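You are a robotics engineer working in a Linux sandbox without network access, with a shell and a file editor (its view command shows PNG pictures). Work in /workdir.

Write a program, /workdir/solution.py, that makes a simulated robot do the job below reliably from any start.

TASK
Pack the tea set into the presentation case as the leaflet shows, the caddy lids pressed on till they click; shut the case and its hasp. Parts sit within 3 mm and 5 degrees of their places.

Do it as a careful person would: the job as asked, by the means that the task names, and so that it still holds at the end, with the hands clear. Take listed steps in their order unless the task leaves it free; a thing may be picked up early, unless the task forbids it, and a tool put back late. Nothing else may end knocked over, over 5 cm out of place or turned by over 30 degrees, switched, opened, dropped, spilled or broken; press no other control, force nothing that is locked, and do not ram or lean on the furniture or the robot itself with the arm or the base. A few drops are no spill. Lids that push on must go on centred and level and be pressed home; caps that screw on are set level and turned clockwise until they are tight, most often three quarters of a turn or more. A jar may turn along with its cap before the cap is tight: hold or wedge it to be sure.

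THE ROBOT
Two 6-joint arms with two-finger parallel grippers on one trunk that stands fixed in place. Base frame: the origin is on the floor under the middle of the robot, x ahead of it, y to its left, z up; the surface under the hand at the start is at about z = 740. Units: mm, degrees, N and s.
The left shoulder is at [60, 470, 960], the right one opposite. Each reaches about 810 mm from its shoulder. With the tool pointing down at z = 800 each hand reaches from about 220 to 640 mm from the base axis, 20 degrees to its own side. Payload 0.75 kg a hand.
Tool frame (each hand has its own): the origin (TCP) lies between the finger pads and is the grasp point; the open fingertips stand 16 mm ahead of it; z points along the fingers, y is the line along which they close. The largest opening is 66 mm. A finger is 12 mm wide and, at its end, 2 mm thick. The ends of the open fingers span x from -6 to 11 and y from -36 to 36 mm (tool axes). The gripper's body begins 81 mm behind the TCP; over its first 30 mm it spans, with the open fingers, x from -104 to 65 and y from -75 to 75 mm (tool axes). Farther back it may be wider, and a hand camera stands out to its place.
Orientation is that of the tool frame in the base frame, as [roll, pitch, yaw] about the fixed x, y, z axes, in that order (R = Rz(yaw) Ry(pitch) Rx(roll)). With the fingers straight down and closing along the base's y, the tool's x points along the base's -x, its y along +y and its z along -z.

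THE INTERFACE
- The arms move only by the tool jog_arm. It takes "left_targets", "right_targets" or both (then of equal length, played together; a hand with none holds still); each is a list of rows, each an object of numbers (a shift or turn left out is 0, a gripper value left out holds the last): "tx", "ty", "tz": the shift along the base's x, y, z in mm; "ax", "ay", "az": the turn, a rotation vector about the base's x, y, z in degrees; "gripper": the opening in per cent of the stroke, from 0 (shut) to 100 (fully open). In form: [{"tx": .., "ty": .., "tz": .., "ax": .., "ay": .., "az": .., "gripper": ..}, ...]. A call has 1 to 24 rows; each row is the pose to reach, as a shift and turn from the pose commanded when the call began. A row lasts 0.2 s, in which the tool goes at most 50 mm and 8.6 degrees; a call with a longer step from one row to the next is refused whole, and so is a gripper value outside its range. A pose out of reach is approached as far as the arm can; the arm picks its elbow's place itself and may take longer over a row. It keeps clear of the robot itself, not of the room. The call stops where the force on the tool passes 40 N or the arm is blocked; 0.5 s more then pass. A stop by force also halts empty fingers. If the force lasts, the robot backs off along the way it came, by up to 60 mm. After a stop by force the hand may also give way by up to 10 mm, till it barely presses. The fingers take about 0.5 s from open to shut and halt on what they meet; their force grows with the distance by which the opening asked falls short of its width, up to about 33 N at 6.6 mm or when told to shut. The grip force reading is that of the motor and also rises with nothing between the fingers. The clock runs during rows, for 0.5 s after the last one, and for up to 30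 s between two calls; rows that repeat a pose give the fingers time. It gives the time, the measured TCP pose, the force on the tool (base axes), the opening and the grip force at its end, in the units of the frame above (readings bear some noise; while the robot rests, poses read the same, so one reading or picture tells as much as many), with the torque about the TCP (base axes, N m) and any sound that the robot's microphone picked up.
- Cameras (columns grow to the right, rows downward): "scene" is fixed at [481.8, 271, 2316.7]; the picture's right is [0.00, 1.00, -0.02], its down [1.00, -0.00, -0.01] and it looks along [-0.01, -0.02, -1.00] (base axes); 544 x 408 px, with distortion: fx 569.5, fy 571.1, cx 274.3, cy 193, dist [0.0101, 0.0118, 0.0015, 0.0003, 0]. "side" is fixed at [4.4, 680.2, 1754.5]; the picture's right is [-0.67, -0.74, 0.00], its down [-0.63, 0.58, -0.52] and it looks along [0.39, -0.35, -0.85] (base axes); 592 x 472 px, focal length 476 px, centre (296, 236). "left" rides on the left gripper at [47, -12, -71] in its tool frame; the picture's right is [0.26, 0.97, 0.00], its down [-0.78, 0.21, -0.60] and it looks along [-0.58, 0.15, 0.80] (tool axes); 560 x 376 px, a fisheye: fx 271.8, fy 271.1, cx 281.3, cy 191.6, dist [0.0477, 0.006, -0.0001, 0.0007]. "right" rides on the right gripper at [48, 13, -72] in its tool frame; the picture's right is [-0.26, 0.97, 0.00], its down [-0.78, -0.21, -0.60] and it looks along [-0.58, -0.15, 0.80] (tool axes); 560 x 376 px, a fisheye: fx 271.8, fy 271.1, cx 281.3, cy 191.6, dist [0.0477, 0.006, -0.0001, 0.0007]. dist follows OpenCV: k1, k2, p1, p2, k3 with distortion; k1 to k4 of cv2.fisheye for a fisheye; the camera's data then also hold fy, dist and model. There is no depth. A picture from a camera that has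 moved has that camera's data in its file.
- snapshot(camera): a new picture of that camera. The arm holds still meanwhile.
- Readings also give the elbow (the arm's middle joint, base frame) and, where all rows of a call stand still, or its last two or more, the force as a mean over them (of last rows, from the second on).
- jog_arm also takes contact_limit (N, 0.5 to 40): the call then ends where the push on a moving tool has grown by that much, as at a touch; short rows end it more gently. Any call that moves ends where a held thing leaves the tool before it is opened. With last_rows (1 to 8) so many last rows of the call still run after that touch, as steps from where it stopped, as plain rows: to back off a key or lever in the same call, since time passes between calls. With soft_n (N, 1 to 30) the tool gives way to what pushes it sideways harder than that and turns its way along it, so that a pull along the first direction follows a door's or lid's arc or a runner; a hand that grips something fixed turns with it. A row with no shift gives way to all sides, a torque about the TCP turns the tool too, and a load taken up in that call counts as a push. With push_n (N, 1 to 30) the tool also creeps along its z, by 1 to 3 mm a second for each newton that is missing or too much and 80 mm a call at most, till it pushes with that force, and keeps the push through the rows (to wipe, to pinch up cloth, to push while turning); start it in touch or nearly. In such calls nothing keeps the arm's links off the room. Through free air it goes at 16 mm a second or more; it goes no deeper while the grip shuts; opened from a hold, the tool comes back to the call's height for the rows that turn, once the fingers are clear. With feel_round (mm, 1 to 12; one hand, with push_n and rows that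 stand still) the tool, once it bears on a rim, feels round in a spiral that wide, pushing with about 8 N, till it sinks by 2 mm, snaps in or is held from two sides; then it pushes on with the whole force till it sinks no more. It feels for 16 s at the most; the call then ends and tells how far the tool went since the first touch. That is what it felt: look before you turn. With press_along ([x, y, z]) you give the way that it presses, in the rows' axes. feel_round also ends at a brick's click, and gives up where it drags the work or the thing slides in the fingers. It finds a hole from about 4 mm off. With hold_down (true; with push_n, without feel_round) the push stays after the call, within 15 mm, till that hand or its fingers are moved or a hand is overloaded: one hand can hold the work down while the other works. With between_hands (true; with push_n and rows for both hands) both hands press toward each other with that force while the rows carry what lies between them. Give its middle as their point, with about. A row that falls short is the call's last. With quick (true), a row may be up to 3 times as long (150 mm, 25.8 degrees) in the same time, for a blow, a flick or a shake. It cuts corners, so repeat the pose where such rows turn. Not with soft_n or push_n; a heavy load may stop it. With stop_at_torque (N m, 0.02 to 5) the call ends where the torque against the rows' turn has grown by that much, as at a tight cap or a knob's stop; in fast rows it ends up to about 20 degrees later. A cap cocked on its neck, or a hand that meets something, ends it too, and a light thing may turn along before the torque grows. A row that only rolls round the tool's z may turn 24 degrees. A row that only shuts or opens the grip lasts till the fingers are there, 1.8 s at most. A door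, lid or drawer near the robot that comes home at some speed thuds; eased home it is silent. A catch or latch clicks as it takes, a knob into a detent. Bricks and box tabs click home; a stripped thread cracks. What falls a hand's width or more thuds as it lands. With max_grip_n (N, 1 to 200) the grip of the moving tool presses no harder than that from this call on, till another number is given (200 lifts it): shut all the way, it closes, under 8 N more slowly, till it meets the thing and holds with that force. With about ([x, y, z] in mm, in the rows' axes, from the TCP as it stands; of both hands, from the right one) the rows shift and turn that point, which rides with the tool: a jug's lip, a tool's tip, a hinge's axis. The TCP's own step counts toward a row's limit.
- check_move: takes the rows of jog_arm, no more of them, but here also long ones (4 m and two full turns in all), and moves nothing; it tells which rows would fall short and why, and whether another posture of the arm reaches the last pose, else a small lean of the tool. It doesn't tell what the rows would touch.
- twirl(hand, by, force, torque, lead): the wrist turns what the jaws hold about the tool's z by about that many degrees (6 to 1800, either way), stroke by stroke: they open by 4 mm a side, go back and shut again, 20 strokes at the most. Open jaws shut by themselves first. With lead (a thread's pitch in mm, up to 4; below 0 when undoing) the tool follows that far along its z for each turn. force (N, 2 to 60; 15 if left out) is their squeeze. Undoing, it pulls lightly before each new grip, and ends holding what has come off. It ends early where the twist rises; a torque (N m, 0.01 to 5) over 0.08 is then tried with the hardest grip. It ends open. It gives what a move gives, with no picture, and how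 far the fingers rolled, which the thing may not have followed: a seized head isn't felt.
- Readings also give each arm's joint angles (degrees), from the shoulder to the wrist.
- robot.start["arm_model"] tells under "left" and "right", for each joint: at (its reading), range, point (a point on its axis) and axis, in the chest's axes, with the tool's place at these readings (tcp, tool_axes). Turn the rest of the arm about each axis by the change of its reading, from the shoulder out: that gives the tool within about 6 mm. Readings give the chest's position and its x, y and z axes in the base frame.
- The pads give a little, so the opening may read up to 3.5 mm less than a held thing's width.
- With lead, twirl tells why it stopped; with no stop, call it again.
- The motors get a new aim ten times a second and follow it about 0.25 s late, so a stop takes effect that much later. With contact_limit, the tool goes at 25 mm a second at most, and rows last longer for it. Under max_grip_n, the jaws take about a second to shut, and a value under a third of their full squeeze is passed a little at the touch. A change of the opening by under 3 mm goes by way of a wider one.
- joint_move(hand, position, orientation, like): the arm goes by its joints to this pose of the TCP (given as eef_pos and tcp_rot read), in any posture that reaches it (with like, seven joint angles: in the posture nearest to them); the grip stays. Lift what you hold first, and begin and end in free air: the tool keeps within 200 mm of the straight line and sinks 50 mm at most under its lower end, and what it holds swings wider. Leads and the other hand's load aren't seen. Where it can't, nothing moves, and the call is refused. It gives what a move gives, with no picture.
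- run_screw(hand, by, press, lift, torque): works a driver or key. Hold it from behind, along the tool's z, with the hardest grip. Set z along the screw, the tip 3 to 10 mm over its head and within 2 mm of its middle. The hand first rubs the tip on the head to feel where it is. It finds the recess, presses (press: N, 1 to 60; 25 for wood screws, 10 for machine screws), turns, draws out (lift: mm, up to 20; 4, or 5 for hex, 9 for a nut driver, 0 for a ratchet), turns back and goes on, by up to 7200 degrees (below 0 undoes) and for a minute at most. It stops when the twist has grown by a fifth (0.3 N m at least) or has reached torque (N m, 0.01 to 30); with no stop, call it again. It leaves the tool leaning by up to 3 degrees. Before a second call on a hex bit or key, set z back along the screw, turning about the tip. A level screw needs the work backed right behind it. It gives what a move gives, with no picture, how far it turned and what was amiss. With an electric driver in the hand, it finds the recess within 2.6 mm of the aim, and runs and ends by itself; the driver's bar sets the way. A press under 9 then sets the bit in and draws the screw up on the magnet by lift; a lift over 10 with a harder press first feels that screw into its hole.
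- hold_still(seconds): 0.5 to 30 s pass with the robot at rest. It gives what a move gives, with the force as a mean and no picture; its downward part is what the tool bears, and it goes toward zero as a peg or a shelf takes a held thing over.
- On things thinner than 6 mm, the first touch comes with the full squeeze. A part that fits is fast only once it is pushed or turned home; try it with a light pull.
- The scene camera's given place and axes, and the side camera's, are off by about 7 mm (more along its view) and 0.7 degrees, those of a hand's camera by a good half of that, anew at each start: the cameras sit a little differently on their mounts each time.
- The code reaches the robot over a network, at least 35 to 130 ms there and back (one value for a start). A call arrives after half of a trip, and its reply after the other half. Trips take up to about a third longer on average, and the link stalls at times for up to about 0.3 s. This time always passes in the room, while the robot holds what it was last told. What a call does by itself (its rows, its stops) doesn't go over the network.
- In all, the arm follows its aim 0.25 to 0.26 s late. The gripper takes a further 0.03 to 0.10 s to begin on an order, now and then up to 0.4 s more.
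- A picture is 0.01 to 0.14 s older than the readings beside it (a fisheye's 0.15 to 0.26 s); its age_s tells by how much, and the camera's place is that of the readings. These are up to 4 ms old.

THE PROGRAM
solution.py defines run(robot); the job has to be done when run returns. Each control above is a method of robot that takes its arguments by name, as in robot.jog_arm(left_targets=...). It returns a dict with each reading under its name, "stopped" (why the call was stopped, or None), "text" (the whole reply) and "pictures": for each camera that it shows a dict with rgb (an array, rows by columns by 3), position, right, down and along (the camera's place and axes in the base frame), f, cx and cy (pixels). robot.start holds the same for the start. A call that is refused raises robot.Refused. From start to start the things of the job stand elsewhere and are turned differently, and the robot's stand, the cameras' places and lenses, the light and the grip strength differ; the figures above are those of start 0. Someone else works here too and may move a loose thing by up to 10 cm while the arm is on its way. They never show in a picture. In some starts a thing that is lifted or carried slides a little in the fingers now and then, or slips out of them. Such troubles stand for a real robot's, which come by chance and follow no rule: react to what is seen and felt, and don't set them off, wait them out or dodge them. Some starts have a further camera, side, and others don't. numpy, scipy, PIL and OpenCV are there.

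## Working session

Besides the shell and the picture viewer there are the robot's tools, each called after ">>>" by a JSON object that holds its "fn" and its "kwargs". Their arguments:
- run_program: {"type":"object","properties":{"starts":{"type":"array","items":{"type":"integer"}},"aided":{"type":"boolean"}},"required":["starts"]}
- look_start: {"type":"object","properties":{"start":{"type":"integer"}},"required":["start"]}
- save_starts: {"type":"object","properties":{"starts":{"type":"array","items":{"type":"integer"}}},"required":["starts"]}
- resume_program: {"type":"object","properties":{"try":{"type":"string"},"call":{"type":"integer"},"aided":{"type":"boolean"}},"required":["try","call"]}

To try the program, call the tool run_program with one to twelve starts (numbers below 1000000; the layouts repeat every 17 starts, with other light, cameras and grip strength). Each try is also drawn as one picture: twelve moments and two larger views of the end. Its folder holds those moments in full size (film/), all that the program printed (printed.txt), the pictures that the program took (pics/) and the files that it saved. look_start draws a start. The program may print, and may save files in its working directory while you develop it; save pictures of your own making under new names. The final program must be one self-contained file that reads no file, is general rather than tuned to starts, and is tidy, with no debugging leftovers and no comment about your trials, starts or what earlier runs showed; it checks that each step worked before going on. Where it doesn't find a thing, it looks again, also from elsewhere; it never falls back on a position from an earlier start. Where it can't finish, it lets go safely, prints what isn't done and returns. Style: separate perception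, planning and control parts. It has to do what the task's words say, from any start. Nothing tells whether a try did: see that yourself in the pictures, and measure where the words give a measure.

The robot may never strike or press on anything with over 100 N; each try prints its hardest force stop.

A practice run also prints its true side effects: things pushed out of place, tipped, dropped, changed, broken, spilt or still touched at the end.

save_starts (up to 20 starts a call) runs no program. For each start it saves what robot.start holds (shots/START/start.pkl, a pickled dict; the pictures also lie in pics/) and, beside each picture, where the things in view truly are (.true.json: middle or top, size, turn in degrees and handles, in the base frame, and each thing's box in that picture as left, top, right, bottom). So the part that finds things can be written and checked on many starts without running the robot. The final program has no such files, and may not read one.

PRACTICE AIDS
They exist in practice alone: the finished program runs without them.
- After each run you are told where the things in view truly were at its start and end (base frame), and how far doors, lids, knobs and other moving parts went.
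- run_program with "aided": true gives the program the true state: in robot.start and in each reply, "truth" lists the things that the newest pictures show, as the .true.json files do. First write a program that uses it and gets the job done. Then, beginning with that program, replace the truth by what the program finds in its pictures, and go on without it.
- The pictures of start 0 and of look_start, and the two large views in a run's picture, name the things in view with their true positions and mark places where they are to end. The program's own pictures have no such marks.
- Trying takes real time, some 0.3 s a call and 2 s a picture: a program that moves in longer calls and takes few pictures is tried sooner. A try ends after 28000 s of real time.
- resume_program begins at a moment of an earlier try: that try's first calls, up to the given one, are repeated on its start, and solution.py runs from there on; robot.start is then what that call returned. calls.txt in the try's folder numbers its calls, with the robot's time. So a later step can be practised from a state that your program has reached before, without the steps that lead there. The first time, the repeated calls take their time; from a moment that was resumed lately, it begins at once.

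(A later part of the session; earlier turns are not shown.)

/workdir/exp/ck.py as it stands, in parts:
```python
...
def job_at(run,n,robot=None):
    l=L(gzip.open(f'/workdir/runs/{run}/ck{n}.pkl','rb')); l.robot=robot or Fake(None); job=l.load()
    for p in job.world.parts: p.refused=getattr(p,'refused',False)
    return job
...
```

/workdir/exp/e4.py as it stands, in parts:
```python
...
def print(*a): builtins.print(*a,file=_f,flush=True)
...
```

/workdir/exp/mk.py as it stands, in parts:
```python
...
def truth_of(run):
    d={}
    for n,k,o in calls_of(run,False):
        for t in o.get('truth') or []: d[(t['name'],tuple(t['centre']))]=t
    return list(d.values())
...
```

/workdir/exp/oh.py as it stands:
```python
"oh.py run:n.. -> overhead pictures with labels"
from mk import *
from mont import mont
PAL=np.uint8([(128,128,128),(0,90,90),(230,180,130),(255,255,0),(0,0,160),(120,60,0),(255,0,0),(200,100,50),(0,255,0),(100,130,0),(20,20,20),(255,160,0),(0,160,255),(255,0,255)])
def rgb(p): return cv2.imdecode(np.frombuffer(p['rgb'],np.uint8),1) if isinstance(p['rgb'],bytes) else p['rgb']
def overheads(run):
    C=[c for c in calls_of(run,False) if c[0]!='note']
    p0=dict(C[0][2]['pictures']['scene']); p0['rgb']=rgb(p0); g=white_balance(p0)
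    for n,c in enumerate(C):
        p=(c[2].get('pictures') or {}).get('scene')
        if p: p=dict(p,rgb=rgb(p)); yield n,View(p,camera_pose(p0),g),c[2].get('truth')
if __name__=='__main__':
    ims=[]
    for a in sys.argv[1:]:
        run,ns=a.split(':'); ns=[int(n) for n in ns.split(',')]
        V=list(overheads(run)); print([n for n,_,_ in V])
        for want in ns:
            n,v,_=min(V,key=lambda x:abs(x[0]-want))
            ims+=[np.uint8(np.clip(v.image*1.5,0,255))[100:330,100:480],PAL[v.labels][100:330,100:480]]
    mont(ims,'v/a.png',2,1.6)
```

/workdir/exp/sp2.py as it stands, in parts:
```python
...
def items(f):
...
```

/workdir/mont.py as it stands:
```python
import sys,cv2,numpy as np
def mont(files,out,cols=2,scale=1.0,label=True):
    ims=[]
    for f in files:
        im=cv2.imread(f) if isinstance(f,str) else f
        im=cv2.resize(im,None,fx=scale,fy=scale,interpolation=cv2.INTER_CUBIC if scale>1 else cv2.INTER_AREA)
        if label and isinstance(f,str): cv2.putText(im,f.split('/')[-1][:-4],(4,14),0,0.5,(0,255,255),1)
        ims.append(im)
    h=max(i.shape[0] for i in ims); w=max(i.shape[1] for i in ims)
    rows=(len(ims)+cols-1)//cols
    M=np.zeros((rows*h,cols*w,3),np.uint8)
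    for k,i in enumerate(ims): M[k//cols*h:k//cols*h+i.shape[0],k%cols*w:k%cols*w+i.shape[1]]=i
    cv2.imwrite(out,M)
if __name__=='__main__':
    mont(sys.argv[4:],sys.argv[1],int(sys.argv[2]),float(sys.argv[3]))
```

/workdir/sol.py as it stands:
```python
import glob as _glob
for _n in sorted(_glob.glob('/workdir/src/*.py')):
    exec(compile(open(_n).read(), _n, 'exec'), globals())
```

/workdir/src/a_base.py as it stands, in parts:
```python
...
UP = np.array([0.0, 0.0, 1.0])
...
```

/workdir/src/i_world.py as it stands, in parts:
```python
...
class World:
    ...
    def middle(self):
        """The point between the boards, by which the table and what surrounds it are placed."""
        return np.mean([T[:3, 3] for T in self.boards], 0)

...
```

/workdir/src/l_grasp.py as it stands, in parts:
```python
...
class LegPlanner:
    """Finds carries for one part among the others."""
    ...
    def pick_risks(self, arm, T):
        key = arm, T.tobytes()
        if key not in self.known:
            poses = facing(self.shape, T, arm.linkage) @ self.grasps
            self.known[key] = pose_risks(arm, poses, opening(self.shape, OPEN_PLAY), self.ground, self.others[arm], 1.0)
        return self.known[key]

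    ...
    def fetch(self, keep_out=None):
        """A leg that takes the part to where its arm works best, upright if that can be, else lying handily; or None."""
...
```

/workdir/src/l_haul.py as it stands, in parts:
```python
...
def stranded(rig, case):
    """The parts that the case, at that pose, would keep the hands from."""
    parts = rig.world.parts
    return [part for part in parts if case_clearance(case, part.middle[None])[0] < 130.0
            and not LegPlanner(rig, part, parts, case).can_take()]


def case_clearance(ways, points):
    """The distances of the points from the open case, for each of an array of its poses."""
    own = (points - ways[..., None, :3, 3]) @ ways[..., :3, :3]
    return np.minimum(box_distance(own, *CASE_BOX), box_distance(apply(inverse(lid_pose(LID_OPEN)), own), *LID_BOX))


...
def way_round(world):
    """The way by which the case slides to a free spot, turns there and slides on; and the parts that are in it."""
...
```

```bash
cd /workdir; cut -c1-200 runs/040_start84/log.txt | sed -n '61,200p' | grep -v "case seen\|reached\|grip " | head -70; grep -n "class Hauler" -A70 src/o_handle.py; grep -h "way \|haul \|case \[" runs/031_start16/log.txt | cut -c1-200
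```

```text
   case [ 608.  -236.5] -177.71936848704757 slip [0.2 0.2 0.  0.  0.  0.2]
== checkpoint 155 turning the case toward the robot t 402.5 cpu 157
 way [(608.0, -237.0, -178), (575.0, -190.0, -178), (558.0, -166.0, -166), (558.0, -166.0, -143), (558.0, -166.0, -119), (558.0, -166.0, -96), (518.0, -156.0, -90)] ['cup']
 haul right 48.300000000000004 [109.  -78.9] lean 0 1 1.29
   pulled [ 2.9 -3.2 -0.1  0.  -0.3  0.6] 48.2
   pulled [-1.3  1.7  0.2 -0.1 -0.2 -0.4] 48.2
   case [ 596.6 -236.1] -177.83966786550806 slip [ 0.4 -0.5  0.   0.   0.   0.2]
== checkpoint 170 turning the case toward the robot t 443.8 cpu 176
 way [(597.0, -236.0, -178), (566.0, -180.0, -178), (558.0, -166.0, -160), (558.0, -166.0, -137), (558.0, -166.0, -113), (558.0, -166.0, -90), (505.0, -153.0, -90)] ['cup']
 haul right 48.300000000000004 [109.  -78.9] lean 0 1 1.29
   pulled [ 3.8 -2.9  0.2  0.1 -0.4  0.6] 48.3
   pulled [-0.4 -1.   0.4  0.1 -0.3  0.3] 48.3
   case [ 586.6 -237.1] -177.32388593291455 slip [-0.  -0.5  0.   0.   0.   0.2]
== checkpoint 186 turning the case toward the robot t 498.4 cpu 216
 way [(587.0, -237.0, -177), (564.0, -180.0, -177), (558.0, -166.0, -160), (558.0, -166.0, -137), (558.0, -166.0, -113), (558.0, -166.0, -90), (505.0, -153.0, -90)] ['cup']
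 haul right 48.300000000000004 [109.  -78.9] lean 0 1 1.29
   pulled [ 3.5 -2.9  0.2  0.  -0.4  0.8] 48.2
   pulled [ 0.4 -0.5  0.2 -0.  -0.3  0.3] 48.2
   case [ 577.3 -237.9] -176.95661995024003 slip [-0.  -0.7  0.   0.   0.   0.1]
== checkpoint 201 turning the case toward the robot t 545.0 cpu 240
 way [(577.0, -238.0, -177), (562.0, -181.0, -177), (558.0, -166.0, -160), (558.0, -166.0, -136), (558.0, -166.0, -113), (558.0, -166.0, -90), (505.0, -153.0, -90)] ['cup']
 haul right 48.300000000000004 [109.  -78.9] lean 0 1 1.29
   pulled [ 4.3 -2.3  0.2  0.  -0.3  0.6] 48.5
   pulled [-0.9 -0.3  0.2 -0.  -0.4  0.3] 48.5
   case [ 566.5 -238.4] -176.51382408653356 slip [-0.3 -0.7  0.   0.   0.   0.2]
== checkpoint 215 turning the case toward the robot t 589.3 cpu 262
 way [(567.0, -238.0, -177), (560.0, -181.0, -177), (558.0, -166.0, -159), (558.0, -166.0, -136), (558.0, -166.0, -113), (558.0, -166.0, -90), (505.0, -153.0, -90)] ['cup']
 haul right 48.300000000000004 [ 35.  -78.9] lean 0 1 1.29
   pulled [ 2.9 -1.7  0.2 -0.1 -0.1  0.6] 48.0
   pulled [-0.2 -1.9  0.2 -0.1 -0.2  0.6] 48.0
   case [ 557.6 -239.5] -175.77582531951182 slip [0.2 0.6 0.  0.  0.  0.1]
== checkpoint 231 turning the case toward the robot t 644.5 cpu 295
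 way [(558.0, -239.0, -176), (558.0, -181.0, -176), (558.0, -167.0, -159), (558.0, -167.0, -136), (558.0, -167.0, -113), (558.0, -167.0, -90), (505.0, -153.0, -90)] ['cup']
!! trouble: no way is found to take hold of the case 
== checkpoint 232 turning the case toward the robot t 644.5 cpu 319
 way [(558.0, -240.0, -176), (558.0, -181.0, -176), (558.0, -167.0, -159), (558.0, -167.0, -136), (558.0, -167.0, -113), (558.0, -167.0, -90), (505.0, -153.0, -90)] ['cup']
!! trouble: no way is found to take hold of the case 
== checkpoint 233 turning the case toward the robot t 644.5 cpu 345
 way [(558.0, -240.0, -176), (558.0, -181.0, -176), (558.0, -167.0, -159), (558.0, -167.0, -136), (558.0, -167.0, -113), (558.0, -167.0, -90), (505.0, -153.0, -90)] ['cup']
!! trouble: no way is found to take hold of the case 
== checkpoint 234 turning the case toward the robot t 644.5 cpu 371
 way [(558.0, -240.0, -176), (558.0, -181.0, -176), (558.0, -167.0, -159), (558.0, -167.0, -136), (558.0, -167.0, -113), (558.0, -167.0, -90), (505.0, -153.0, -90)] ['cup']
!! trouble: no way is found to take hold of the case 
== checkpoint 234 giving up t 644.5 cpu 396
== checkpoint 235 end t 644.5 cpu 398
228:class Hauler:
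229-    """Slides the case round to face the robot."""
230-
231-    def __init__(self, rig):
232-        self.rig, self.world, self.handler = rig, rig.world, Handler(rig)
233-
234-    def is_done(self):
235-        return is_handy(self.world) and not stranded(self.rig, self.world.case)
236-
237-    def step(self):
238-        """Moves a part out of the case's way, or the case away from such a part, or else pulls the case along its way."""
239-        way, blockers = way_round(self.world)
240-        blockers += [part for part in stranded(self.rig, self.world.case if is_handy(self.world) else way[-1])
241-                     if part not in blockers]
242-        say(' way', [(*T[:2, 3].round().tolist(), round(heading(T[:3, 0]))) for T in way[::4]], [p.shape.name for p in blockers])  #DEV
243-
244-        def keep_out(points, radius):
245-            return np.min([case_clearance(way, points + UP * height).min(0) for height in (10.0, 55.0)], 0) < radius + 26.0
246-
247-        if blockers:
248-            legs = {part: LegPlanner(self.rig, part).fetch(keep_out) for part in blockers}
249-            part = min(blockers, key=lambda part: legs[part].risk if legs[part] else np.inf)
250-            way = way_aside(self.world, part)
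251-            if legs[part] and (legs[part].risk < RISKY or len(way) < 2):
252-                return self.handler.carry(part, legs[part])
253-        self.pull(way)
254-
255-    def pull(self, way):
256-        haul, world = plan_haul(self.rig, way), self.world
257-        arm = haul.arm
258-        say(' haul', arm.side, haul.width, haul.grasp[:2, 3], 'lean %.0f' % lean_of(haul.grasp), len(haul.way), '%.2f' % haul.merit)  #DEV
259-        self.rig.take_hold(arm, haul.grasp, haul.width, FULL_GRIP)
260-        grasp, before = inverse(world.case) @ arm.pose, world.landmarks()
261-        goal = haul.way[-1] @ grasp
262-        arm.follow(haul.way @ grasp, (12.0, 3.0), free=False, rest=2)
263-        say('   pulled', difference(arm.pose, goal), arm.gap)  #DEV
264-        lag = np.clip(difference(goal, arm.pose) * vec(1, 1, 0, 0, 0, 1), -12.0, 12.0)
265-        arm.follow([moved(goal, 1.6 * lag)], (6.0, 2.0), free=False, rest=2)
266-        say('   pulled', difference(arm.pose, goal), arm.gap)  #DEV
267-        arm.relax()
268-        world.calibration.set_landmark('case', arm.pose @ inverse(grasp))
269-        world.follow(before)
270-        case = world.case  #DEV
271-        arm.set_gap(haul.width + OPEN_PLAY)
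272-        arm.back_off()
273-        self.rig.get_bearings()
274-        say('   case', world.case[:2, 3], heading(world.case[:3, 0]), 'slip', difference(world.case, case))  #DEV
 way [(650.0, -158.0, -179), (589.0, -165.0, -179), (558.0, -168.0, -167), (558.0, -168.0, -143), (558.0, -168.0, -120), (558.0, -168.0, -96), (518.0, -158.0, -90)] ['green caddy']
 way [(650.0, -156.0, -179), (589.0, -164.0, -179), (558.0, -168.0, -167), (558.0, -168.0, -143), (558.0, -168.0, -120), (558.0, -168.0, -96), (518.0, -158.0, -90)] []
 haul right 48.300000000000004 [110.8 -78.9] lean 10 27 1.27
   case [ 478.4 -151.2] -91.16902019031066 slip [ 0.8 -3.3  0.   0.   0.  -1.1]
   way [-0.9 -0.4  0. ] [   7.1 -999.1]
   way [ 0.1  1.  -0. ] [8.6 7.4]
   way [-0.1  1.   0. ] [  8.3 -10.2]
   way [ 0.4  0.9 -0. ] [8.8 7.2]
   way [-0.3  1.   0. ] [8.1 7.9]
   way [-0.8 -0.6  0. ] [-999.    7.]
   way [ 0.7  0.8 -0. ] [9. 7.]
   way [ 0.7  0.8 -0. ] [9. 7.]
   way [-0.8  0.5 -0. ] [7.4 7.5]
   way [ 0.  1. -0.] [8.5 7.3]
```

```bash
cd /workdir; cat exp/ck.py; cat src/l_grasp.py
```

```text
"job, views = at(RUN, checkpoint, upto): the job at a checkpoint, with the later calls' readings and looks taken in"
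from mk import *
import sol, gzip
sol.say=lambda *a:None
np.set_printoptions(precision=1,suppress=True,linewidth=200)
class L(pickle.Unpickler):
    def persistent_load(s,k):
        if k[0]=='robot': return s.robot
        if k[0]=='g': return getattr(sol,k[1])
        return next(x for x in (TEA_SET if k[0]=='s' else PLACES) if x.name==k[1])
def job_at(run,n,robot=None):
    l=L(gzip.open(f'/workdir/runs/{run}/ck{n}.pkl','rb')); l.robot=robot or Fake(None); job=l.load()
    for p in job.world.parts: p.refused=getattr(p,'refused',False)
    return job
def at(run,n,upto,base=0):
    robot=Fake(None); job=job_at(run,n,robot); rig=job.rig; views=[]; top=None
    it=(c for c in calls_of(run,False) if c[0]!='note'); next(it)
    for i,(name,k,o) in enumerate(it,1+base):
        if i<=n: continue
        if i>upto: break
        if name=='snapshot': o['pictures']={c:dict(p,rgb=cv2.imdecode(np.frombuffer(p['rgb'],np.uint8),1)) for c,p in o['pictures'].items()}
        robot.o=o
        if name=='jog_arm': rig.arms['right_targets' in k].take(o)
        elif k['camera']=='scene': top=rig.eyes.find_landmarks()
        elif k['camera'] in SIDES: v=rig.eyes.look(rig.arms[k['camera']=='right']); v.n=i; v.truth=o.get('truth'); views.append(v)
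    for v in views: rig.eyes.relocate(v)
    return job,views,top

# ======================================================================
# Planning: grasps, and the legs by which a part gets to its place
# ======================================================================

HOVER, OPEN_PLAY, RELEASE_PLAY = 62.0, 14.0, 7.0
RISKY = 4.0
SHARP_FEET = {RED_CADDY: 8.0, GREEN_CADDY: 8.0, RED_LID: 8.0, GREEN_LID: 8.0, POT_LID: 8.0, SAUCER: 6.0, SCOOP: 3.0}


def opening(shape, play):
    return min(shape.width + play, FULL_GAP)


def ring_grasps(shape, leans):
    """The tool's poses in the part's frame, by lean and by azimuth; the fingers close across the part's axis."""
    height, depth = shape.grip
    pad = pose(-vec(PAD_X, 0.0, depth))
    return np.array([[pose([x, 0.0, height], tool_axes(azimuth, lean)) @ pad for x, azimuth in shape.holds] for lean in leans])


def lean_of(poses):
    return np.degrees(np.arccos(np.clip(-poses[..., 2, 2], -1, 1)))


def backed_off(poses, distance):
    """The poses drawn back along their axes; those that lean much are righted on the way, to keep the wrist bent."""
    righting = np.maximum(lean_of(poses) - 42.0, 0.0)[..., None] * min(distance / HOVER, 1.0)
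    turns = small_poses(np.concatenate([0 * poses[..., :3, 2], unit(np.cross(UP, poses[..., :3, 2])) * righting], -1))
    righted = turns @ poses
    righted[..., :3, 3] = poses[..., :3, 3] - distance * righted[..., :3, 2]
    return righted


def facing(shape, T, linkage):
    """The same pose, but a round part is turned about its axis to face the way it leans, or away from the shoulder."""
    if not shape.round:
        return T
    way = -UP if 0.98 > abs(T[2, 2]) else bearing(linkage.azimuth(T[:3, 3]))
    return T @ pose(R=turn_z(heading(way @ T[:3, :3])))


def pose_risks(arm, poses, gap, ground, others, dip):
    """How risky each pose is for taking or leaving a part, coming along the tool's axis; inf where it will not do.

    The fingers may reach so far (dip) into the ground.
    """
    linkage, shape, poses = arm.linkage, poses.shape[:-2], poses.reshape(-1, 4, 4)
    angles, spare = linkage.solve(poses)
    lean = lean_of(poses)
    keep = np.flatnonzero((spare > 1.0) & (lean < 63.0))
    balls = hand_balls(gap)
    tips = balls[:, 2] > 10.0
    depth, room = np.zeros(len(poses)), np.full(len(poses), FAR)
    depth[keep] = np.minimum(arm_room(linkage, poses[keep], balls[tips], ground), 0.0)
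    keep = keep[depth[keep] > -dip]
    for distance, solids, where in ((dip, ground, ~tips), (0.0, others, slice(None)), (18.0, others, slice(None)),
                                    (40.0, others, slice(None)), (HOVER, ground + others, slice(None))):
        if len(keep):
            clear = arm_room(linkage, backed_off(poses[keep], distance), balls[where], solids)
            room[keep] = np.minimum(room[keep], clear + 8.0 * (solids is ground))
            keep = keep[clear > (0.0 if solids is ground else 1.5)]
    merits = (np.minimum(room, 12.0) + 1.5 * depth - 0.12 * lean - 0.002 * lean ** 2 + 0.25 * np.minimum(spare, 22.0)
              - 0.012 * np.abs(angles[:, 5]))
    for T in arm.shunned:
        merits -= 10.0 * are_alike(poses, T)
    risks = np.full(len(poses), np.inf)
    risks[keep] = np.exp(-merits[keep] / 6.0)
    return risks.reshape(shape)


class Target:
    """Where a part is to be set down: on the ground, or at its place in the case."""

    def __init__(self, T, place=None):
        self.T, self.place = T, place
        self.entry, self.sunk = (place.entry, place.sunk) if place else (0.0, 0.0)

    def poses(self, shape, linkage):
        """The target's pose, in each of the turns about the upright that will do."""
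        turns = [0.0, 180.0] if shape is SCOOP else [0.0]
        if shape.round and self.T[2, 2] > 0.5:
            turns = np.arange(0, 360, 15.0) + linkage.azimuth(self.T[:3, 3]) - heading(self.T[:3, 0])
        return np.array([turned_about(self.T, self.T[:3, 3], turn_z(angle)) for angle in turns])


class Leg:
    """One carry: the arm, its grasp, and where the part is set down."""

    def __init__(self, risk, arm, grasp, target):
        self.risk, self.arm, self.grasp, self.target = risk, arm, grasp, target


def safest(legs):
    return min((leg for leg in legs if leg), key=lambda leg: leg.risk, default=None)


class LegPlanner:
    """Finds carries for one part among the others."""

    def __init__(self, rig, part, but=(), case=None):
        """The parts in but are left out, and the case may be taken to stand at another pose."""
        world = rig.world
        self.rig, self.world, self.part, self.shape = rig, world, part, part.shape
        self.ground = world.grounds(case)
        self.obstacles = world.furniture() + world.case_solids(case)[1:] + world.part_solids([part, *but])
        self.others = {arm: self.obstacles + [rig.parked_hand(rig.other(arm))] for arm in rig.arms}
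        self.leans = np.arange(-100, 101, 10) if part.tilt > 35 else np.r_[-55:-44:5, -40:41:10, 45:56:5]
        self.grasps = ring_grasps(self.shape, self.leans)
        self.known = {}

    def can_take(self):
        return any(self.pick_risks(arm, self.part.T).min() < RISKY for arm in self.rig.arms)

    def pick_risks(self, arm, T):
        key = arm, T.tobytes()
            poses = facing(self.shape, T, arm.linkage) @ self.grasps
            self.known[key] = pose_risks(arm, poses, opening(self.shape, OPEN_PLAY), self.ground, self.others[arm], 1.0)

    def place_risks(self, arm, target, grasps, dip=5.0):
        """Risks and poses of the tool, for each of the target's turns and each grasp."""
        poses = target.poses(self.shape, arm.linkage)[:, None] @ grasps
        others = [solid for solid in self.others[arm] if solid.distance(apply(solid.to_own, target.T[:3, 3])) > 1.0]
        return pose_risks(arm, poses, opening(self.shape, RELEASE_PLAY), self.ground, others, dip), poses

    def arrival_risks(self, arm, target):
        """For each grasp, the risk of the best way to set the part down."""
        key = arm, target
            alike = self.shape.round and target.T[2, 2] > 0.999
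            grasps = self.grasps[:, :1] if alike else self.grasps
            risks = self.place_risks(arm, target, grasps.reshape(-1, 4, 4))[0].min(0).reshape(grasps.shape[:2])
            self.known[key] = risks * (2.0 if target.place else 1.0)

    def leg(self, T, target):
        """The best single carry from the pose T to the target, or None."""
        legs = []
        for arm in self.rig.arms:
            if max(arm.linkage.distance(T[:3, 3]), arm.linkage.distance(target.T[:3, 3])) < 775.0:
                risks = self.pick_risks(arm, T)
                if np.isfinite(risks).any():
                    risks = risks + self.arrival_risks(arm, target) + 0.002 * np.abs(self.leans)[:, None] * (T[2, 2] > 0.8)
                if np.isfinite(risks).any():
                    grasp = facing(self.shape, T, arm.linkage) @ self.grasps[np.unravel_index(risks.argmin(), risks.shape)]
                    legs.append(Leg(risks.min() + 0.04 * self.rig.is_parked(arm), arm, inverse(T) @ grasp, target))
        return safest(legs)

    def free_spots(self, cost, count, keep_out=None):
        """Level spots with room around them, back from the table's edge, the cheapest first and some way apart."""
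        world, radius = self.world, min(self.shape.span, 28.0)
        points = world.middle + np.stack(np.meshgrid(np.arange(-176, 260, 8.0), np.arange(-520, 520, 12.0), [0.0]), -1).reshape(-1, 3)
        points[:, 2] = world.ground(points)
        ring = Edges.circle(np.zeros(3), radius + 4.0, ANY_CHANGE, 8).point
        around = points[:, None] + ring
        level = np.all(world.ground(around) == points[:, 2:], 1) & world.in_work_area(around).all(1)
        points = points[level & ~world.over_case(points)]
        column = points[:, None] + UP * vec(6, 20, 40, 70)[:, None]
        room = room_of(column, radius, self.obstacles + world.case_solids())
        costs = cost(points) - 2.0 * np.minimum(room, 30.0) + 0.025 * np.maximum(world.edge + 110.0 - points[:, 0], 0.0) ** 2
        costs[room < 8.0] = np.inf
        if keep_out is not None:
            costs[keep_out(points, self.shape.span)] = np.inf
        spots = []
        while len(spots) < count and np.isfinite(costs.min()):
            spots.append(points[costs.argmin()])
            costs[np.linalg.norm(points - spots[-1], axis=1) < 55.0] = np.inf
        return spots

    def rests(self, spot, tilt, azimuth):
        """Targets on the ground at the spot, with the part tilted by so much, in the turns that differ."""
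        turns = [0.0] if self.shape.round and tilt < 45 else np.arange(0, 180 if self.shape is SCOOP else 360, 45.0)
        for yaw in turns:
            T = pose(spot, turn_z(azimuth + yaw) @ turn([0.0, tilt, 0.0]))
            if tilt > 45:
                T = shifted(T, (spot - apply(T, self.shape.middle)) * vec(1, 1, 0))
            T = self.world.dropped(self.shape, T)
            points = apply(T, np.vstack(self.shape.hulls))
            low = points[points[:, 2] < spot[2] + 12.0]
            if (np.all(self.world.ground(low) == spot[2]) and self.world.in_work_area(low - vec(8, 0, 0)).all()
                    and room_of(points[None], 0.0, self.obstacles + self.world.case_solids())[0] > 5.0):
                yield Target(T)

    def by_way_of(self, relay, target):
        """The first of two legs, with the risk of both."""
        second = self.leg(relay.T, target)
        first = second and self.leg(self.part.T, relay)
        return first and Leg(first.risk + second.risk + 0.25, first.arm, first.grasp, relay)

    def nearest_linkage(self, T):
        return min((arm.linkage for arm in self.rig.arms), key=lambda linkage: linkage.distance(T[:3, 3]))

    def plan(self, target):
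        """The first leg of the best way to the target, straight there or by way of a free spot; or None."""
        best = self.leg(self.part.T, target)
        ends = [self.nearest_linkage(T).shoulder for T in (self.part.T, target.T)]

        def stretch(points):
            return np.max([np.abs(np.linalg.norm((points - end)[:, :2], axis=1) - 400.0) for end in ends], 0)

        if not best or best.risk > 0.9:
            for number, spot in enumerate(self.free_spots(stretch, 6)):
                best = safest([best] + [self.by_way_of(relay, target) for relay in self.rests(spot, 0.0, 0.0)])
                if best and best.risk < 1.0 + number:
                    break
        return best or self.fetch()

    def way_down(self, arm):
        """A free spot on which the arm can set down the part as it holds it."""
        here, grasp = self.part.T[:3, 3], inverse(arm.hold)[None]
        spots = self.free_spots(lambda points: np.linalg.norm(points - here, axis=1), 8)
        for tilt in (0.0, 18.0, 63.0, 90.0):
            for spot in spots:
                for rest in self.rests(spot, tilt, arm.linkage.azimuth(spot)):
                    if self.place_risks(arm, rest, grasp)[0].min() < 3.0:
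                        return rest
        raise Trouble('no spot is found to set down the %s' % self.shape.name)

    def fetch(self, keep_out=None):
        """A leg that takes the part to where its arm works best, upright if that can be, else lying handily; or None."""
        T, linkage = self.part.T, self.nearest_linkage(self.part.T)
        spots = self.free_spots(lambda points: np.abs(np.linalg.norm((points - linkage.shoulder)[:, :2], axis=1) - 420.0)
                                + 0.2 * np.linalg.norm(points - T[:3, 3], axis=1), 5, keep_out)
        tipped = [18.0] + [tilt for tilt in self.shape.tilts if tilt % 180] if self.part.tilt > 35 else []
        for tilt in [0.0] + tipped:
            best = None
            for spot in spots:
                righted = Target(self.world.dropped(self.shape, pose(spot, turn([0.0, 18.0, 0.0]))))
                best = safest([best] + [self.by_way_of(rest, righted) if tilt > 45 else self.leg(T, rest)
                                        for rest in self.rests(spot, tilt, linkage.azimuth(spot))])
                if best and best.risk < 0.5:
                    break
            if best:
                return best
        return None


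def plan_leg(rig, parts, target):
    """One of the parts with its next leg toward the target; or a neighbour that hinders it, with a leg out of the way."""
    plans = []
    for part in sorted(parts, key=lambda part: norm(part.middle - target.T[:3, 3])):
        leg = LegPlanner(rig, part).plan(target)
        if leg and leg.risk < RISKY:
            return part, leg
        plans += [(part, leg)] if leg else []
    for part in parts:
        if not LegPlanner(rig, part).can_take():
            near = [other for other in rig.world.parts if not other.place and 0.0 < norm(other.middle - part.middle) < 160.0]
            near.sort(key=lambda other: norm(other.middle - part.middle))
            for but in [[other] for other in near] + [near[:count] for count in range(2, len(near) + 1)]:
                leg = LegPlanner(rig, part, but).can_take() and LegPlanner(rig, but[0]).fetch(
                    lambda points, radius: np.linalg.norm(points - part.middle, axis=1) < 150.0)
                if leg:
                    return but[0], leg
    if not plans:
        raise Lost(parts[0], 'cannot be taken as it lies')
    return min(plans, key=lambda plan: plan[1].risk)


def plan_twist(rig, teapot):
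    """The arm and its grasp, in the case's frame, that take the packed teapot by its neck."""
    stack = [part for part in rig.world.parts if norm((part.middle - teapot.middle)[:2]) < 15.0]
    neck = Part(TEAPOT_NECK, rig.world.case @ teapot.place.T @ pose(UP * TEAPOT.profile[-2, 1]))
    leg = LegPlanner(rig, neck, stack).leg(neck.T, Target(neck.T))
    if not leg:
        raise Trouble('no way is found to turn the teapot')
    return leg.arm, inverse(rig.world.case) @ neck.T @ leg.grasp


def stop_height(arm, target):
    """How high over its seat the arm's load hangs when it is seated or the fingertips are about to meet the rim."""
    up = target.T[2, :3]
    tips = (apply(inverse(arm.hold), hand_balls(arm.gap)[:, :3]) @ up).min() - (arm.load.shape.body @ up).min()
    return max(target.sunk + 0.4 - tips, 0.0) if target.sunk or not target.place else 0.0


def way_in(rig, arm, seat, target):
    """The tool's poses that take its load from just over the rim to just under it.

    A part with a sharp foot goes in tipped: its low edge dips past the rim and slides to the wall; then it is righted.
    In a well the low edge leads; a lid that goes over a neck trails it.
    """
    shape, foot = arm.load.shape, apply(seat, arm.hold[:3, 3])
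    lowest = stop_height(arm, target) - target.entry

    def posed(way, tilt, shift, height):
        tipped = turned_about(seat, foot, turn(np.cross(UP, way) * (tilt if target.sunk else -tilt)))
        return shifted(tipped, way * shift + UP * (target.entry + max(height, lowest)))

    way = unit(np.cross(seat[:3, 1], UP))
    if target.place and shape in SHARP_FEET:
        tilt, ways = SHARP_FEET[shape], [way, -way]
        balls, solids = hand_balls(arm.gap), rig.world.obstacles([arm.load])
        rooms = [min(arm_room(arm.linkage, [posed(way, tilt, -2.0, 5.0), posed(way, tilt, 2.5, -1.0)],
                              balls[balls[:, 2] < 0.0], solids).min(), 8.0)
                 + way @ bearing(arm.linkage.azimuth(foot)) for way in ways]
        way = ways[np.argmax(rooms)]
        say('   way', way, np.round(rooms, 1))  #DEV
        if max(rooms) > -1.0:
            return [posed(way, *step) for step in ((tilt, -2.0, 5.5), (tilt, -2.0, -2.0), (tilt, 2.8, -4.0),
                                                   (0.0, 1.5, -5.5), (0.0, 0.0, -7.0))]
    return [posed(way, 0.0, 0.0, 3.0), posed(way, 0.0, 0.0, -7.0)]
```

```bash
cd /workdir; cat > exp/t7.py <<'E'
from ck import *
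job=job_at('040_start84',71); rig=job.rig; W=rig.world
way,bl=way_round(W); st=stranded(rig,way[-1])
print('blockers',[(p.shape.name,p.middle,p.tilt) for p in bl]); print('stranded',[(p.shape.name,p.middle,p.tilt) for p in st])
print([(p.shape.name,p.middle.round(),round(p.tilt)) for p in W.parts]); print(W.middle,W.edge)
def keep_out(points, radius):
    return np.min([case_clearance(way, points + UP * height).min(0) for height in (10.0, 55.0)], 0) < radius + 26.0
for p in bl+st:
    lp=LegPlanner(rig,p); l=lp.fetch(keep_out); print(l and l.risk,[lp.pick_risks(a,p.T).min() for a in rig.arms], case_clearance(way,p.middle[None])[:,0])
    lp=LegPlanner(rig,p,W.parts); print([lp.pick_risks(a,p.T).min() for a in rig.arms])
    lp=LegPlanner(rig,p,W.parts,way[-1]); print([lp.pick_risks(a,p.T).min() for a in rig.arms])
E
./py exp/t7.py; ./py exp/oh.py 040_start84:71 2>&1 | tail -3
```

```text
blockers []
stranded [('cup', array([699.9,  36.2, 758.7]), 68.80708587602773)]
[('teapot', array([280., 316., 772.]), 19), ('sieve', array([327.,  62., 758.]), 0), ('saucer', array([ 279., -533.,  755.]), 0), ('pitcher', array([512., 316., 773.]), 0), ('teapot lid', array([333., 217., 760.]), 0), ('saucer', array([ 405., -518.,  755.]), 0), ('red lid', array([334., 148., 755.]), 0), ('green caddy', array([461., 222., 777.]), 0), ('green lid', array([552.,  94., 755.]), 0), ('red caddy', array([480., 120., 777.]), 0), ('infuser', array([317., -69., 756.]), 0), ('scoop', array([ 331., -442.,  756.]), 0), ('saucer', array([ 408., -636.,  753.]), 9), ('saucer', array([ 323., -165.,  747.]), 0), ('cup', array([ 525., -576.,  765.]), 0), ('cup', array([ 544., -430.,  765.]), 0), ('cup', array([700.,  36., 759.]), 69), ('cup', array([ 294., -346.,  765.]), 0)]
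[ 451.5 -145.7  740. ] 241.47969332673415
None [np.float64(inf), np.float64(inf)] [85.9 87.5 89.  90.6 92.1 93.7 95.2 79.1 64.6 55.6 54.8 62.6 71.7 78.3 82.4 83.8 82.6 78.9 72.5 63.7 55.3 45.1 42.  43.1 48.3 56.4 66.4 77.6]
[np.float64(inf), np.float64(inf)]
[np.float64(inf), np.float64(inf)]
[0, 3, 89, 107, 123, 139, 155, 170, 186, 201, 215, 231, 232, 233, 234, 235]
```

View /workdir/v/a.png

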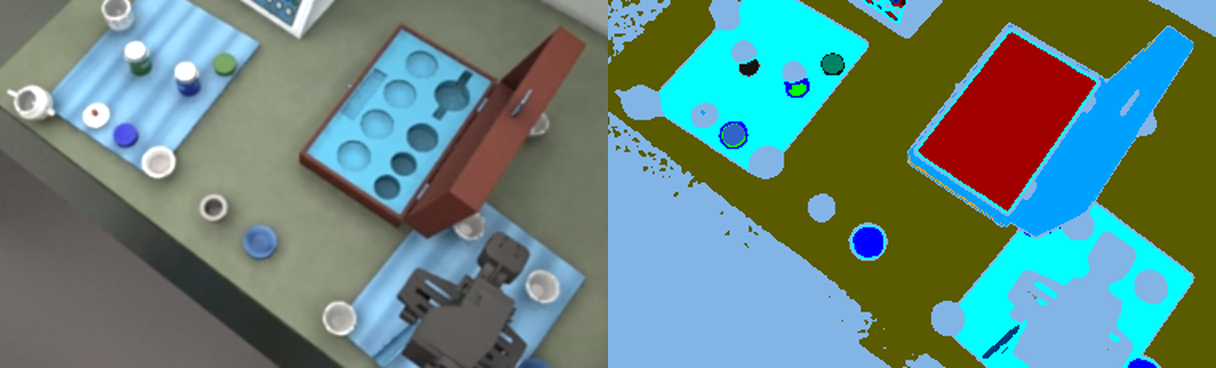

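```bash
cd /workdir; cat > exp/t8.py <<'E'
from ck import *
for t in truth_of('040_start84'):
    if 'cup' in t['name']: print(t['name'],t['centre'],{k:v for k,v in t.items() if k in('tilt','turn','size')})
E
./py exp/t8.py | head -20; grep "stock" runs/040_start84/log.txt | sed 's/np.float64//g; s/array//g' | tr -d '()' | cut -c1-1100; cat src/j_find.py
```

```text
flowered cup [548.0, -425.0, 765.0] {'size': [50.0, 50.0, 34.0], 'tilt': 0}
flowered cup [781.0, -419.0, 757.0] {'size': [50.0, 50.0, 34.0], 'tilt': 0}
flowered cup [296.0, -341.0, 765.0] {'size': [50.0, 50.0, 34.0], 'tilt': 0}
flowered cup [529.0, -569.0, 765.0] {'size': [50.0, 50.0, 34.0], 'tilt': 0}
flowered cup [547.0, -425.0, 765.0] {'size': [50.0, 50.0, 34.0], 'tilt': 0}
flowered cup [296.0, -342.0, 765.0] {'size': [50.0, 50.0, 34.0], 'tilt': 0}
flowered cup [547.0, -426.0, 765.0] {'size': [50.0, 50.0, 34.0], 'tilt': 0}
flowered cup [295.0, -342.0, 765.0] {'size': [50.0, 50.0, 34.0], 'tilt': 0}
flowered cup [529.0, -570.0, 765.0] {'size': [50.0, 50.0, 34.0], 'tilt': 0}
  stock ['saucer', 0.62, [ 321., -165.,  747.], 0, 'cup', 0.64, [ 529., -574.,  765.], 0, 'saucer', 0.68, [ 409., -637.,  750.], 9, 'cup', 0.67, [ 547., -429.,  765.], 0, 'cup', 0.57, [ 294., -344.,  765.], 0, 'cup', 0.45, [700.,  36., 759.], 68] unsure 6 spots 6 missing ['saucer', 'saucer', 'cup', 'cup', 'cup', 'cup']
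  stock ['saucer', 0.65, [ 408., -636.,  753.], 9, 'cup', 0.68, [ 527., -574.,  765.], 0, 'cup', 0.62, [ 545., -429.,  765.], 0, 'cup', 0.48, [700.,  36., 759.], 69, 'cup', 0.65, [ 295., -345.,  765.], 0] unsure 0 spots 3 missing []

# ======================================================================
# Perception: finding the parts in several views
# ======================================================================

SHAPES_OF_MATERIAL = [((BROWN,), 0.5, (SAUCER,)), ((RED, RUST), 0.01, (RED_CADDY, RED_LID)),
                      ((GREEN, OLIVE), 0.01, (GREEN_CADDY, GREEN_LID)),
                      ((GREY, DARK), 0.5, (CUP, TEAPOT, PITCHER, INFUSER, SIEVE, POT_LID))]
SURE = 0.7
SLIDING = spread(2, 2, 0.02, 0.01, 0.01, 0.01)
LYING_FLAT, LYING_TILTED, CAUGHT = spread(8, 8, 0.05, 0.02, 0.02, 10), spread(8, 8, 2, 6, 6, 10), spread(8, 8, 8, 10, 10, 10)


class Sunk:
    """A shape as it shows in the case: sunk up to a level, and before a backdrop of certain materials."""

    def __init__(self, shape, level, backdrop):
        self.shape, self.level, self.backdrop, self.middle, self.core = shape, level, backdrop, shape.middle, self

    def outline(self, eye):
        edges = self.shape.outline(eye)
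        edges.inside = edges.inside & ~self.backdrop
        return edges[edges.point[:, 2] > self.level]


class Footprints:
    """What some views show just above the ground, in the cells of a grid."""
    cell = 3.0

    def __init__(self, world, views, low, high):
        self.world, self.views = world, views
        grid = np.stack(np.meshgrid(*(np.arange(a, b, self.cell) for a, b in zip(low, high)), [0.0], indexing='ij'), -1)
        self.shape, self.points = grid.shape[:2], grid.reshape(-1, 3)
        self.points[:, 2] = world.ground(self.points) + 7.0
        self.open = world.in_work_area(self.points)
        self.pixels = [view.project(self.points) for view in views]
        self.labels = np.array([sample(view.labels, uv, DARK, cv2.INTER_NEAREST) for view, uv in zip(views, self.pixels)])
        distances = np.array([np.linalg.norm(self.points - view.eye, axis=1) for view in views])
        self.weights = np.float32(np.clip(330.0 / distances, 0, 1) ** 2 * (distances < 520.0))
        for view, weights in zip(views, self.weights):
            weights *= view.shows(self.points) & ~world.behind_case(view.eye, self.points, 4.0)
        self.inside_case = world.over_case(self.points, 4.0)
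        clutter = np.uint8(~self.open | ~self.bare() & (self.weights.sum(0) > 0)).reshape(self.shape)
        wide = cv2.morphologyEx(np.pad(clutter, 40, 'edge'), cv2.MORPH_OPEN, cv2.getStructuringElement(cv2.MORPH_ELLIPSE, (39, 39)))
        self.open &= wide[40:-40, 40:-40].ravel() == 0
        for part in world.parts:
            self.explain(part)

    def explain(self, part):
        """Leaves out the pixels that show this part."""
        for view, pixels, weights in zip(self.views, self.pixels, self.weights):
            mask = np.zeros_like(view.hidden)
            for hull in part.hulls():
                paint_hull(mask, view, hull)
            if mask.any():
                weights *= sample(grown(mask, 2), pixels, 0, cv2.INTER_NEAREST) == 0

    def share(self, kinds, cells=slice(None)):
        return np.sum(self.weights[:, cells] * among(self.labels[:, cells], kinds), 0)

    def bare(self):
        share = np.where(self.inside_case, self.share((LINING, BAMBOO, NAVY, BOARD, DARK)), self.share((TABLE, BOARD, BAMBOO)))
        return share > 0.3 * self.weights.sum(0)

    def spots(self):
        """Gives the middles of unexplained patches, the widest first, each with the shapes that its colours allow."""
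        while True:
            total = self.weights.sum(0)
            taken = np.uint8(self.open & (total > 0.2) & ~self.bare()).reshape(self.shape)
            width = cv2.distanceTransform(np.pad(taken, 1), cv2.DIST_L2, 5)[1:-1, 1:-1] * self.cell
            if width.max() < 8.5:
                return
            spot = self.points[cv2.GaussianBlur(width, (0, 0), 1.0).argmax()]
            away = np.linalg.norm((self.points - spot)[:, :2], axis=1)
            near = (away < 25.0) & (taken.ravel() > 0)
            self.open &= away > max(width.max(), 15.0)
            yield spot, [shape for kinds, least, shapes in SHAPES_OF_MATERIAL for shape in shapes
                         if self.share(kinds, near).sum() > least * total[near].sum()]

    def scoop(self):
        """The rough pose of the longish patch that is yellower than the boards, or None."""
        yellow = np.zeros(len(self.points))
        for view, pixels, labels, weights in zip(self.views, self.pixels, self.labels, self.weights):
            level = np.log(sample(view.image, pixels) + 3)
            yellow += weights * (level[:, 1] - level[:, 2]) * among(labels, (BOARD, BAMBOO, LINING))
        yellow = yellow / (self.weights.sum(0) + 1e-3) + 0.07 * (self.points[:, 2] < TABLE_Z + 10.0)
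        yellow = np.float32(np.clip(yellow - 0.33, 0, 0.12) / 0.12 * (self.open & ~self.inside_case)).reshape(self.shape)
        offsets = self.cell * np.moveaxis(np.indices((49, 49)) - 24.0, 0, -1)
        best = (0.35, None)
        for yaw in range(0, 180, 5):
            beyond = np.max(np.abs(offsets @ turn_z(yaw)[:2, :2]) - vec(SCOOP.half_length, SCOOP.radius), -1)
            inner, outer = beyond < 0, (beyond > 3) & (beyond < 12)
            merit = cv2.filter2D(yellow, -1, np.float32(inner / inner.sum() - outer / outer.sum()),
                                 borderType=cv2.BORDER_CONSTANT)
            if merit.max() > best[0]:
                best = (merit.max(), pose(self.points[merit.argmax()] - 7.0 * UP, turn_z(yaw)))
        return best[1]


def best_sights(world, views, spot, count, but=()):
    """The views that show the spot best, each with the pixels in which something may hide it."""
    around = spot + 25.0 * np.vstack([np.eye(3), -np.eye(3)[:2], 2 * UP])
    merits = [np.mean(view.shows(around) & ~world.behind_case(view.eye, around)) ** 2 * view.scale_at(spot)
              for view in views]
    return [(views[i], world.hidden_at(views[i], spot + 10.0 * UP, but))
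            for i in np.argsort(merits)[::-1][:count] if merits[i] > 0.55 * max(merits)]


def resting_poses(world, shape, spot):
    """Ways in which the shape may rest with its middle over the spot, each with the information that it holds."""
    ring = Edges.circle(spot, 30.0, ANY_CHANGE, 24)
    levels = world.ground(ring.point)

    def over_spot(R):
        return pose(spot - R @ shape.middle, R)

    for level in np.unique(levels):
        for tilt in shape.tilts:
            for yaw in range(0, 360, 30) if tilt % 180 else [0]:
                T = over_spot(turn_z(yaw) @ turn([0, tilt, 0]))
                points = apply(T, shape.body)
                lowest = points[:, 2].min(where=points[:, 0] > min(world.edge, spot[0] - 5.0), initial=np.inf)
                yield shifted(T, UP * (level - lowest)), LYING_TILTED if tilt % 180 else LYING_FLAT
    if np.ptp(levels):
        downhill = unit((levels.mean() - levels) @ ring.outward)
        for tilt in (12, 25):
            yield world.dropped(shape, over_spot(turn(np.cross(UP, downhill) * tilt))), LYING_TILTED
    if world.over_case(spot, 10.0):
        top = max([TABLE_Z + INSERT_TOP] + [part.top[2] for part in world.parts
                                            if norm((part.middle - spot)[:2]) < 45.0])
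        for tilt, yaw in [(0, 0)] + [(tilt, yaw) for tilt in (15, 30, 50) for yaw in range(0, 360, 45)]:
            T = over_spot(turn_z(yaw) @ turn([0, tilt, 0]))
            for level in np.arange(top, TABLE_Z + INSERT_TOP - 0.6 * shape.height, -8.0):
                yield shifted(T, UP * (level - apply(T, shape.body)[:, 2].min())), CAUGHT


def scoop_rests(world, T):
    """Ways in which the scoop may rest about the pose T: level, or with one end on something higher."""
    level = pose(T[:3, 3], turn_z(heading(T[:3, 0])))
    poses = [world.dropped(SCOOP, level @ pose(R=turn([0, pitch, 0]))) for pitch in np.arange(-12, 12.1, 0.5)]
    lowest = min(poses, key=lambda T: T[2, 3])
    prior = LYING_FLAT if lowest[2, 2] > 0.9999 else spread(8, 8, 0.3, 0.5, 0.5, 10)
    return [(shifted(lowest, lowest[:3, 1] * side), prior) for side in (0.0, 2.5, -2.5)]


def evidence(view, hidden, edges, uv, normals):
    """How well the picture bears out each edge sample at the pixels uv (up to 1), and whether it can tell."""
    seen = sample(hidden, uv, 1, cv2.INTER_NEAREST) == 0
    step = normals * max(1.5, 1.8 * view.scale_at(edges.point.mean(0)))
    inner, outer = np.log(sample(view.image, np.stack([uv - step, uv + step])) + 10)
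    sharp = np.clip(strength(outer - inner, edges.change) / 0.3, -0.5, 1.0)
    within = np.maximum(view.holds(uv - step, edges.inside), sharp * (edges.inside >= MIRROR))
    bounds = np.maximum(within - view.holds(uv + step, edges.inside), np.where(view.lenient(edges, uv), 0.7 * sharp, -1.0))
    return seen * np.where(edges.inside > 0, bounds, sharp), seen


def contrast(shape, T, sights, shifts):
    """For each shift of the shape, roughly the share of its edges that the pictures have."""
    gain, count = np.zeros(len(shifts)), 8.0
    middle = apply(T, shape.middle)
    for view, hidden in sights:
        edges = shape.outline(apply(inverse(T), view.eye))[::2].placed(T)
        if len(edges):
            uv, normals = view.trace(edges)
            uv = uv + (view.project(middle + shifts) - view.project(middle))[:, None]
            gains, seen = evidence(view, hidden, edges, uv, normals)
            gain, count = gain + gains.sum(1), count + seen.sum(1)
    return gain / count


def aim_teapot(T, sights):
    """The teapot's pose, turned about its axis till its spout and its handle lie on those in the pictures."""
    def merit(T):
        total = 0.0
        for view, hidden in sights:
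            edges = TEAPOT.tubes(apply(inverse(T), view.eye)).placed(T)
            if len(edges):
                gains, seen = evidence(view, hidden, edges, *view.trace(edges))
                total += gains.sum() - 0.3 * seen.sum()
        return total

    return max((T @ pose(R=turn_z(angle)) for angle in np.arange(0.0, 360.0, 2.5)), key=merit)


def merit_of(shape, T, sights):
    """The share of the shape's edges that the pictures have, where each view may be a little off."""
    fits = [refine(shape.outline, [sight], T, SLIDING, (3, 2)) for sight in sights]
    return sum(fit.agreeing for fit in fits) / (sum(fit.visible for fit in fits) + 10.0)


def best_rest(shape, starts, sights):
    """The part that results from the most promising of some (pose, information) to start from."""
    def fitted(shape, T, prior):
        reaches = (7, 5, 4, 3, 2) if sights[0][0].scale_at(T[:3, 3]) > 1.3 else (4, 3, 2)
        T = refine(shape.outline, sights, T, prior, (12, 9, 9, 7, 5) * (prior is CAUGHT) + reaches).T
        return Part(shape, T, merit_of(shape, T, sights) + 0.04 * (T[2, 2] > 0.999)), prior

    part, prior = max((fitted(shape.core, *start) for start in starts), key=lambda fit: fit[0].merit)
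    return fitted(shape, aim_teapot(part.T, sights), prior)[0] if shape is TEAPOT else part


def identify(world, sights, spot, shapes):
    """For each shape that may lie at the spot, the part that best explains the views."""
    slant = np.mean([(view.eye - spot) / (view.eye - spot)[2] for view, _ in sights], 0) - UP
    grid = cube_grid(45.0, 2.5)
    grid = grid[grid[:, 2] == 0]
    parts, best_rough = {}, 0.0
    for upright in (True, False):
        guesses = {shape: [] for shape in shapes}
        for shape in shapes:
            reach = slant * 0.45 * shape.height
            along = np.clip(grid @ reach / (reach @ reach + 1e-6), -1, 1)
            shifts = grid[np.linalg.norm(grid - along[:, None] * reach, axis=1) < 13.0]
            for T, prior in resting_poses(world, shape, spot + 0.9 * reach):
                if upright == (T[2, 2] > 0.999):
                    merits = contrast(shape.core, T, sights[:3], shifts)
                    guesses[shape].append((merits.max(), shifted(T, shifts[merits.argmax()]), prior))
                    best_rough = max(best_rough, merits.max())
        for shape in shapes:
            starts = [guess[1:] for guess in sorted(guesses[shape], key=lambda guess: -guess[0])[:4 + len(guesses[shape]) // 20]
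                      if guess[0] > max(best_rough - 0.22, 0.2)]
            if starts:
                part = best_rest(shape, starts, sights)
                parts[shape] = max(part, parts.get(shape, part), key=lambda part: part.merit)
        if any(part.merit > SURE + 0.06 for part in parts.values()):
            break
    return parts


def find_parts(world, views, low, high):
    """The parts that the set still lacks, as far as the views show them between two corners; and the spots in doubt."""
    footprints = Footprints(world, views, low, high)
    missing, spots = world.missing(), []
    for spot, shapes in footprints.spots():
        shapes = [shape for shape in shapes if shape in missing]
        if not shapes:
            continue
        parts = identify(world, best_sights(world, views, spot, 4), spot, shapes)
        spots.append((spot, parts))
        best = max(parts.values(), key=lambda part: part.merit, default=None)
        if best and best.merit > 0.45:
            footprints.explain(best)
    merits = np.array([[parts[shape].merit if shape in parts else 0.0 for shape in missing] for _, parts in spots])
    found, doubtful = [], dict(enumerate(spot for spot, _ in spots))
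    for i, k in zip(*linear_sum_assignment(merits.reshape(len(spots), len(missing)), maximize=True)):
        if merits[i, k] > 0.45:
            part = spots[i][1][missing[k]]
            found.append(part)
            if part.merit > max([SURE] + [other.merit + 0.04 for other in spots[i][1].values() if other is not part]):
                del doubtful[i]
    T = footprints.scoop() if SCOOP in missing else None
    if T is not None:
        found.append(best_rest(SCOOP, scoop_rests(world, T), best_sights(world, views, T[:3, 3], 3)))
    return found, [doubtful[i] for i in sorted(doubtful, key=lambda i: -merits[i].max(initial=0.0))]
```

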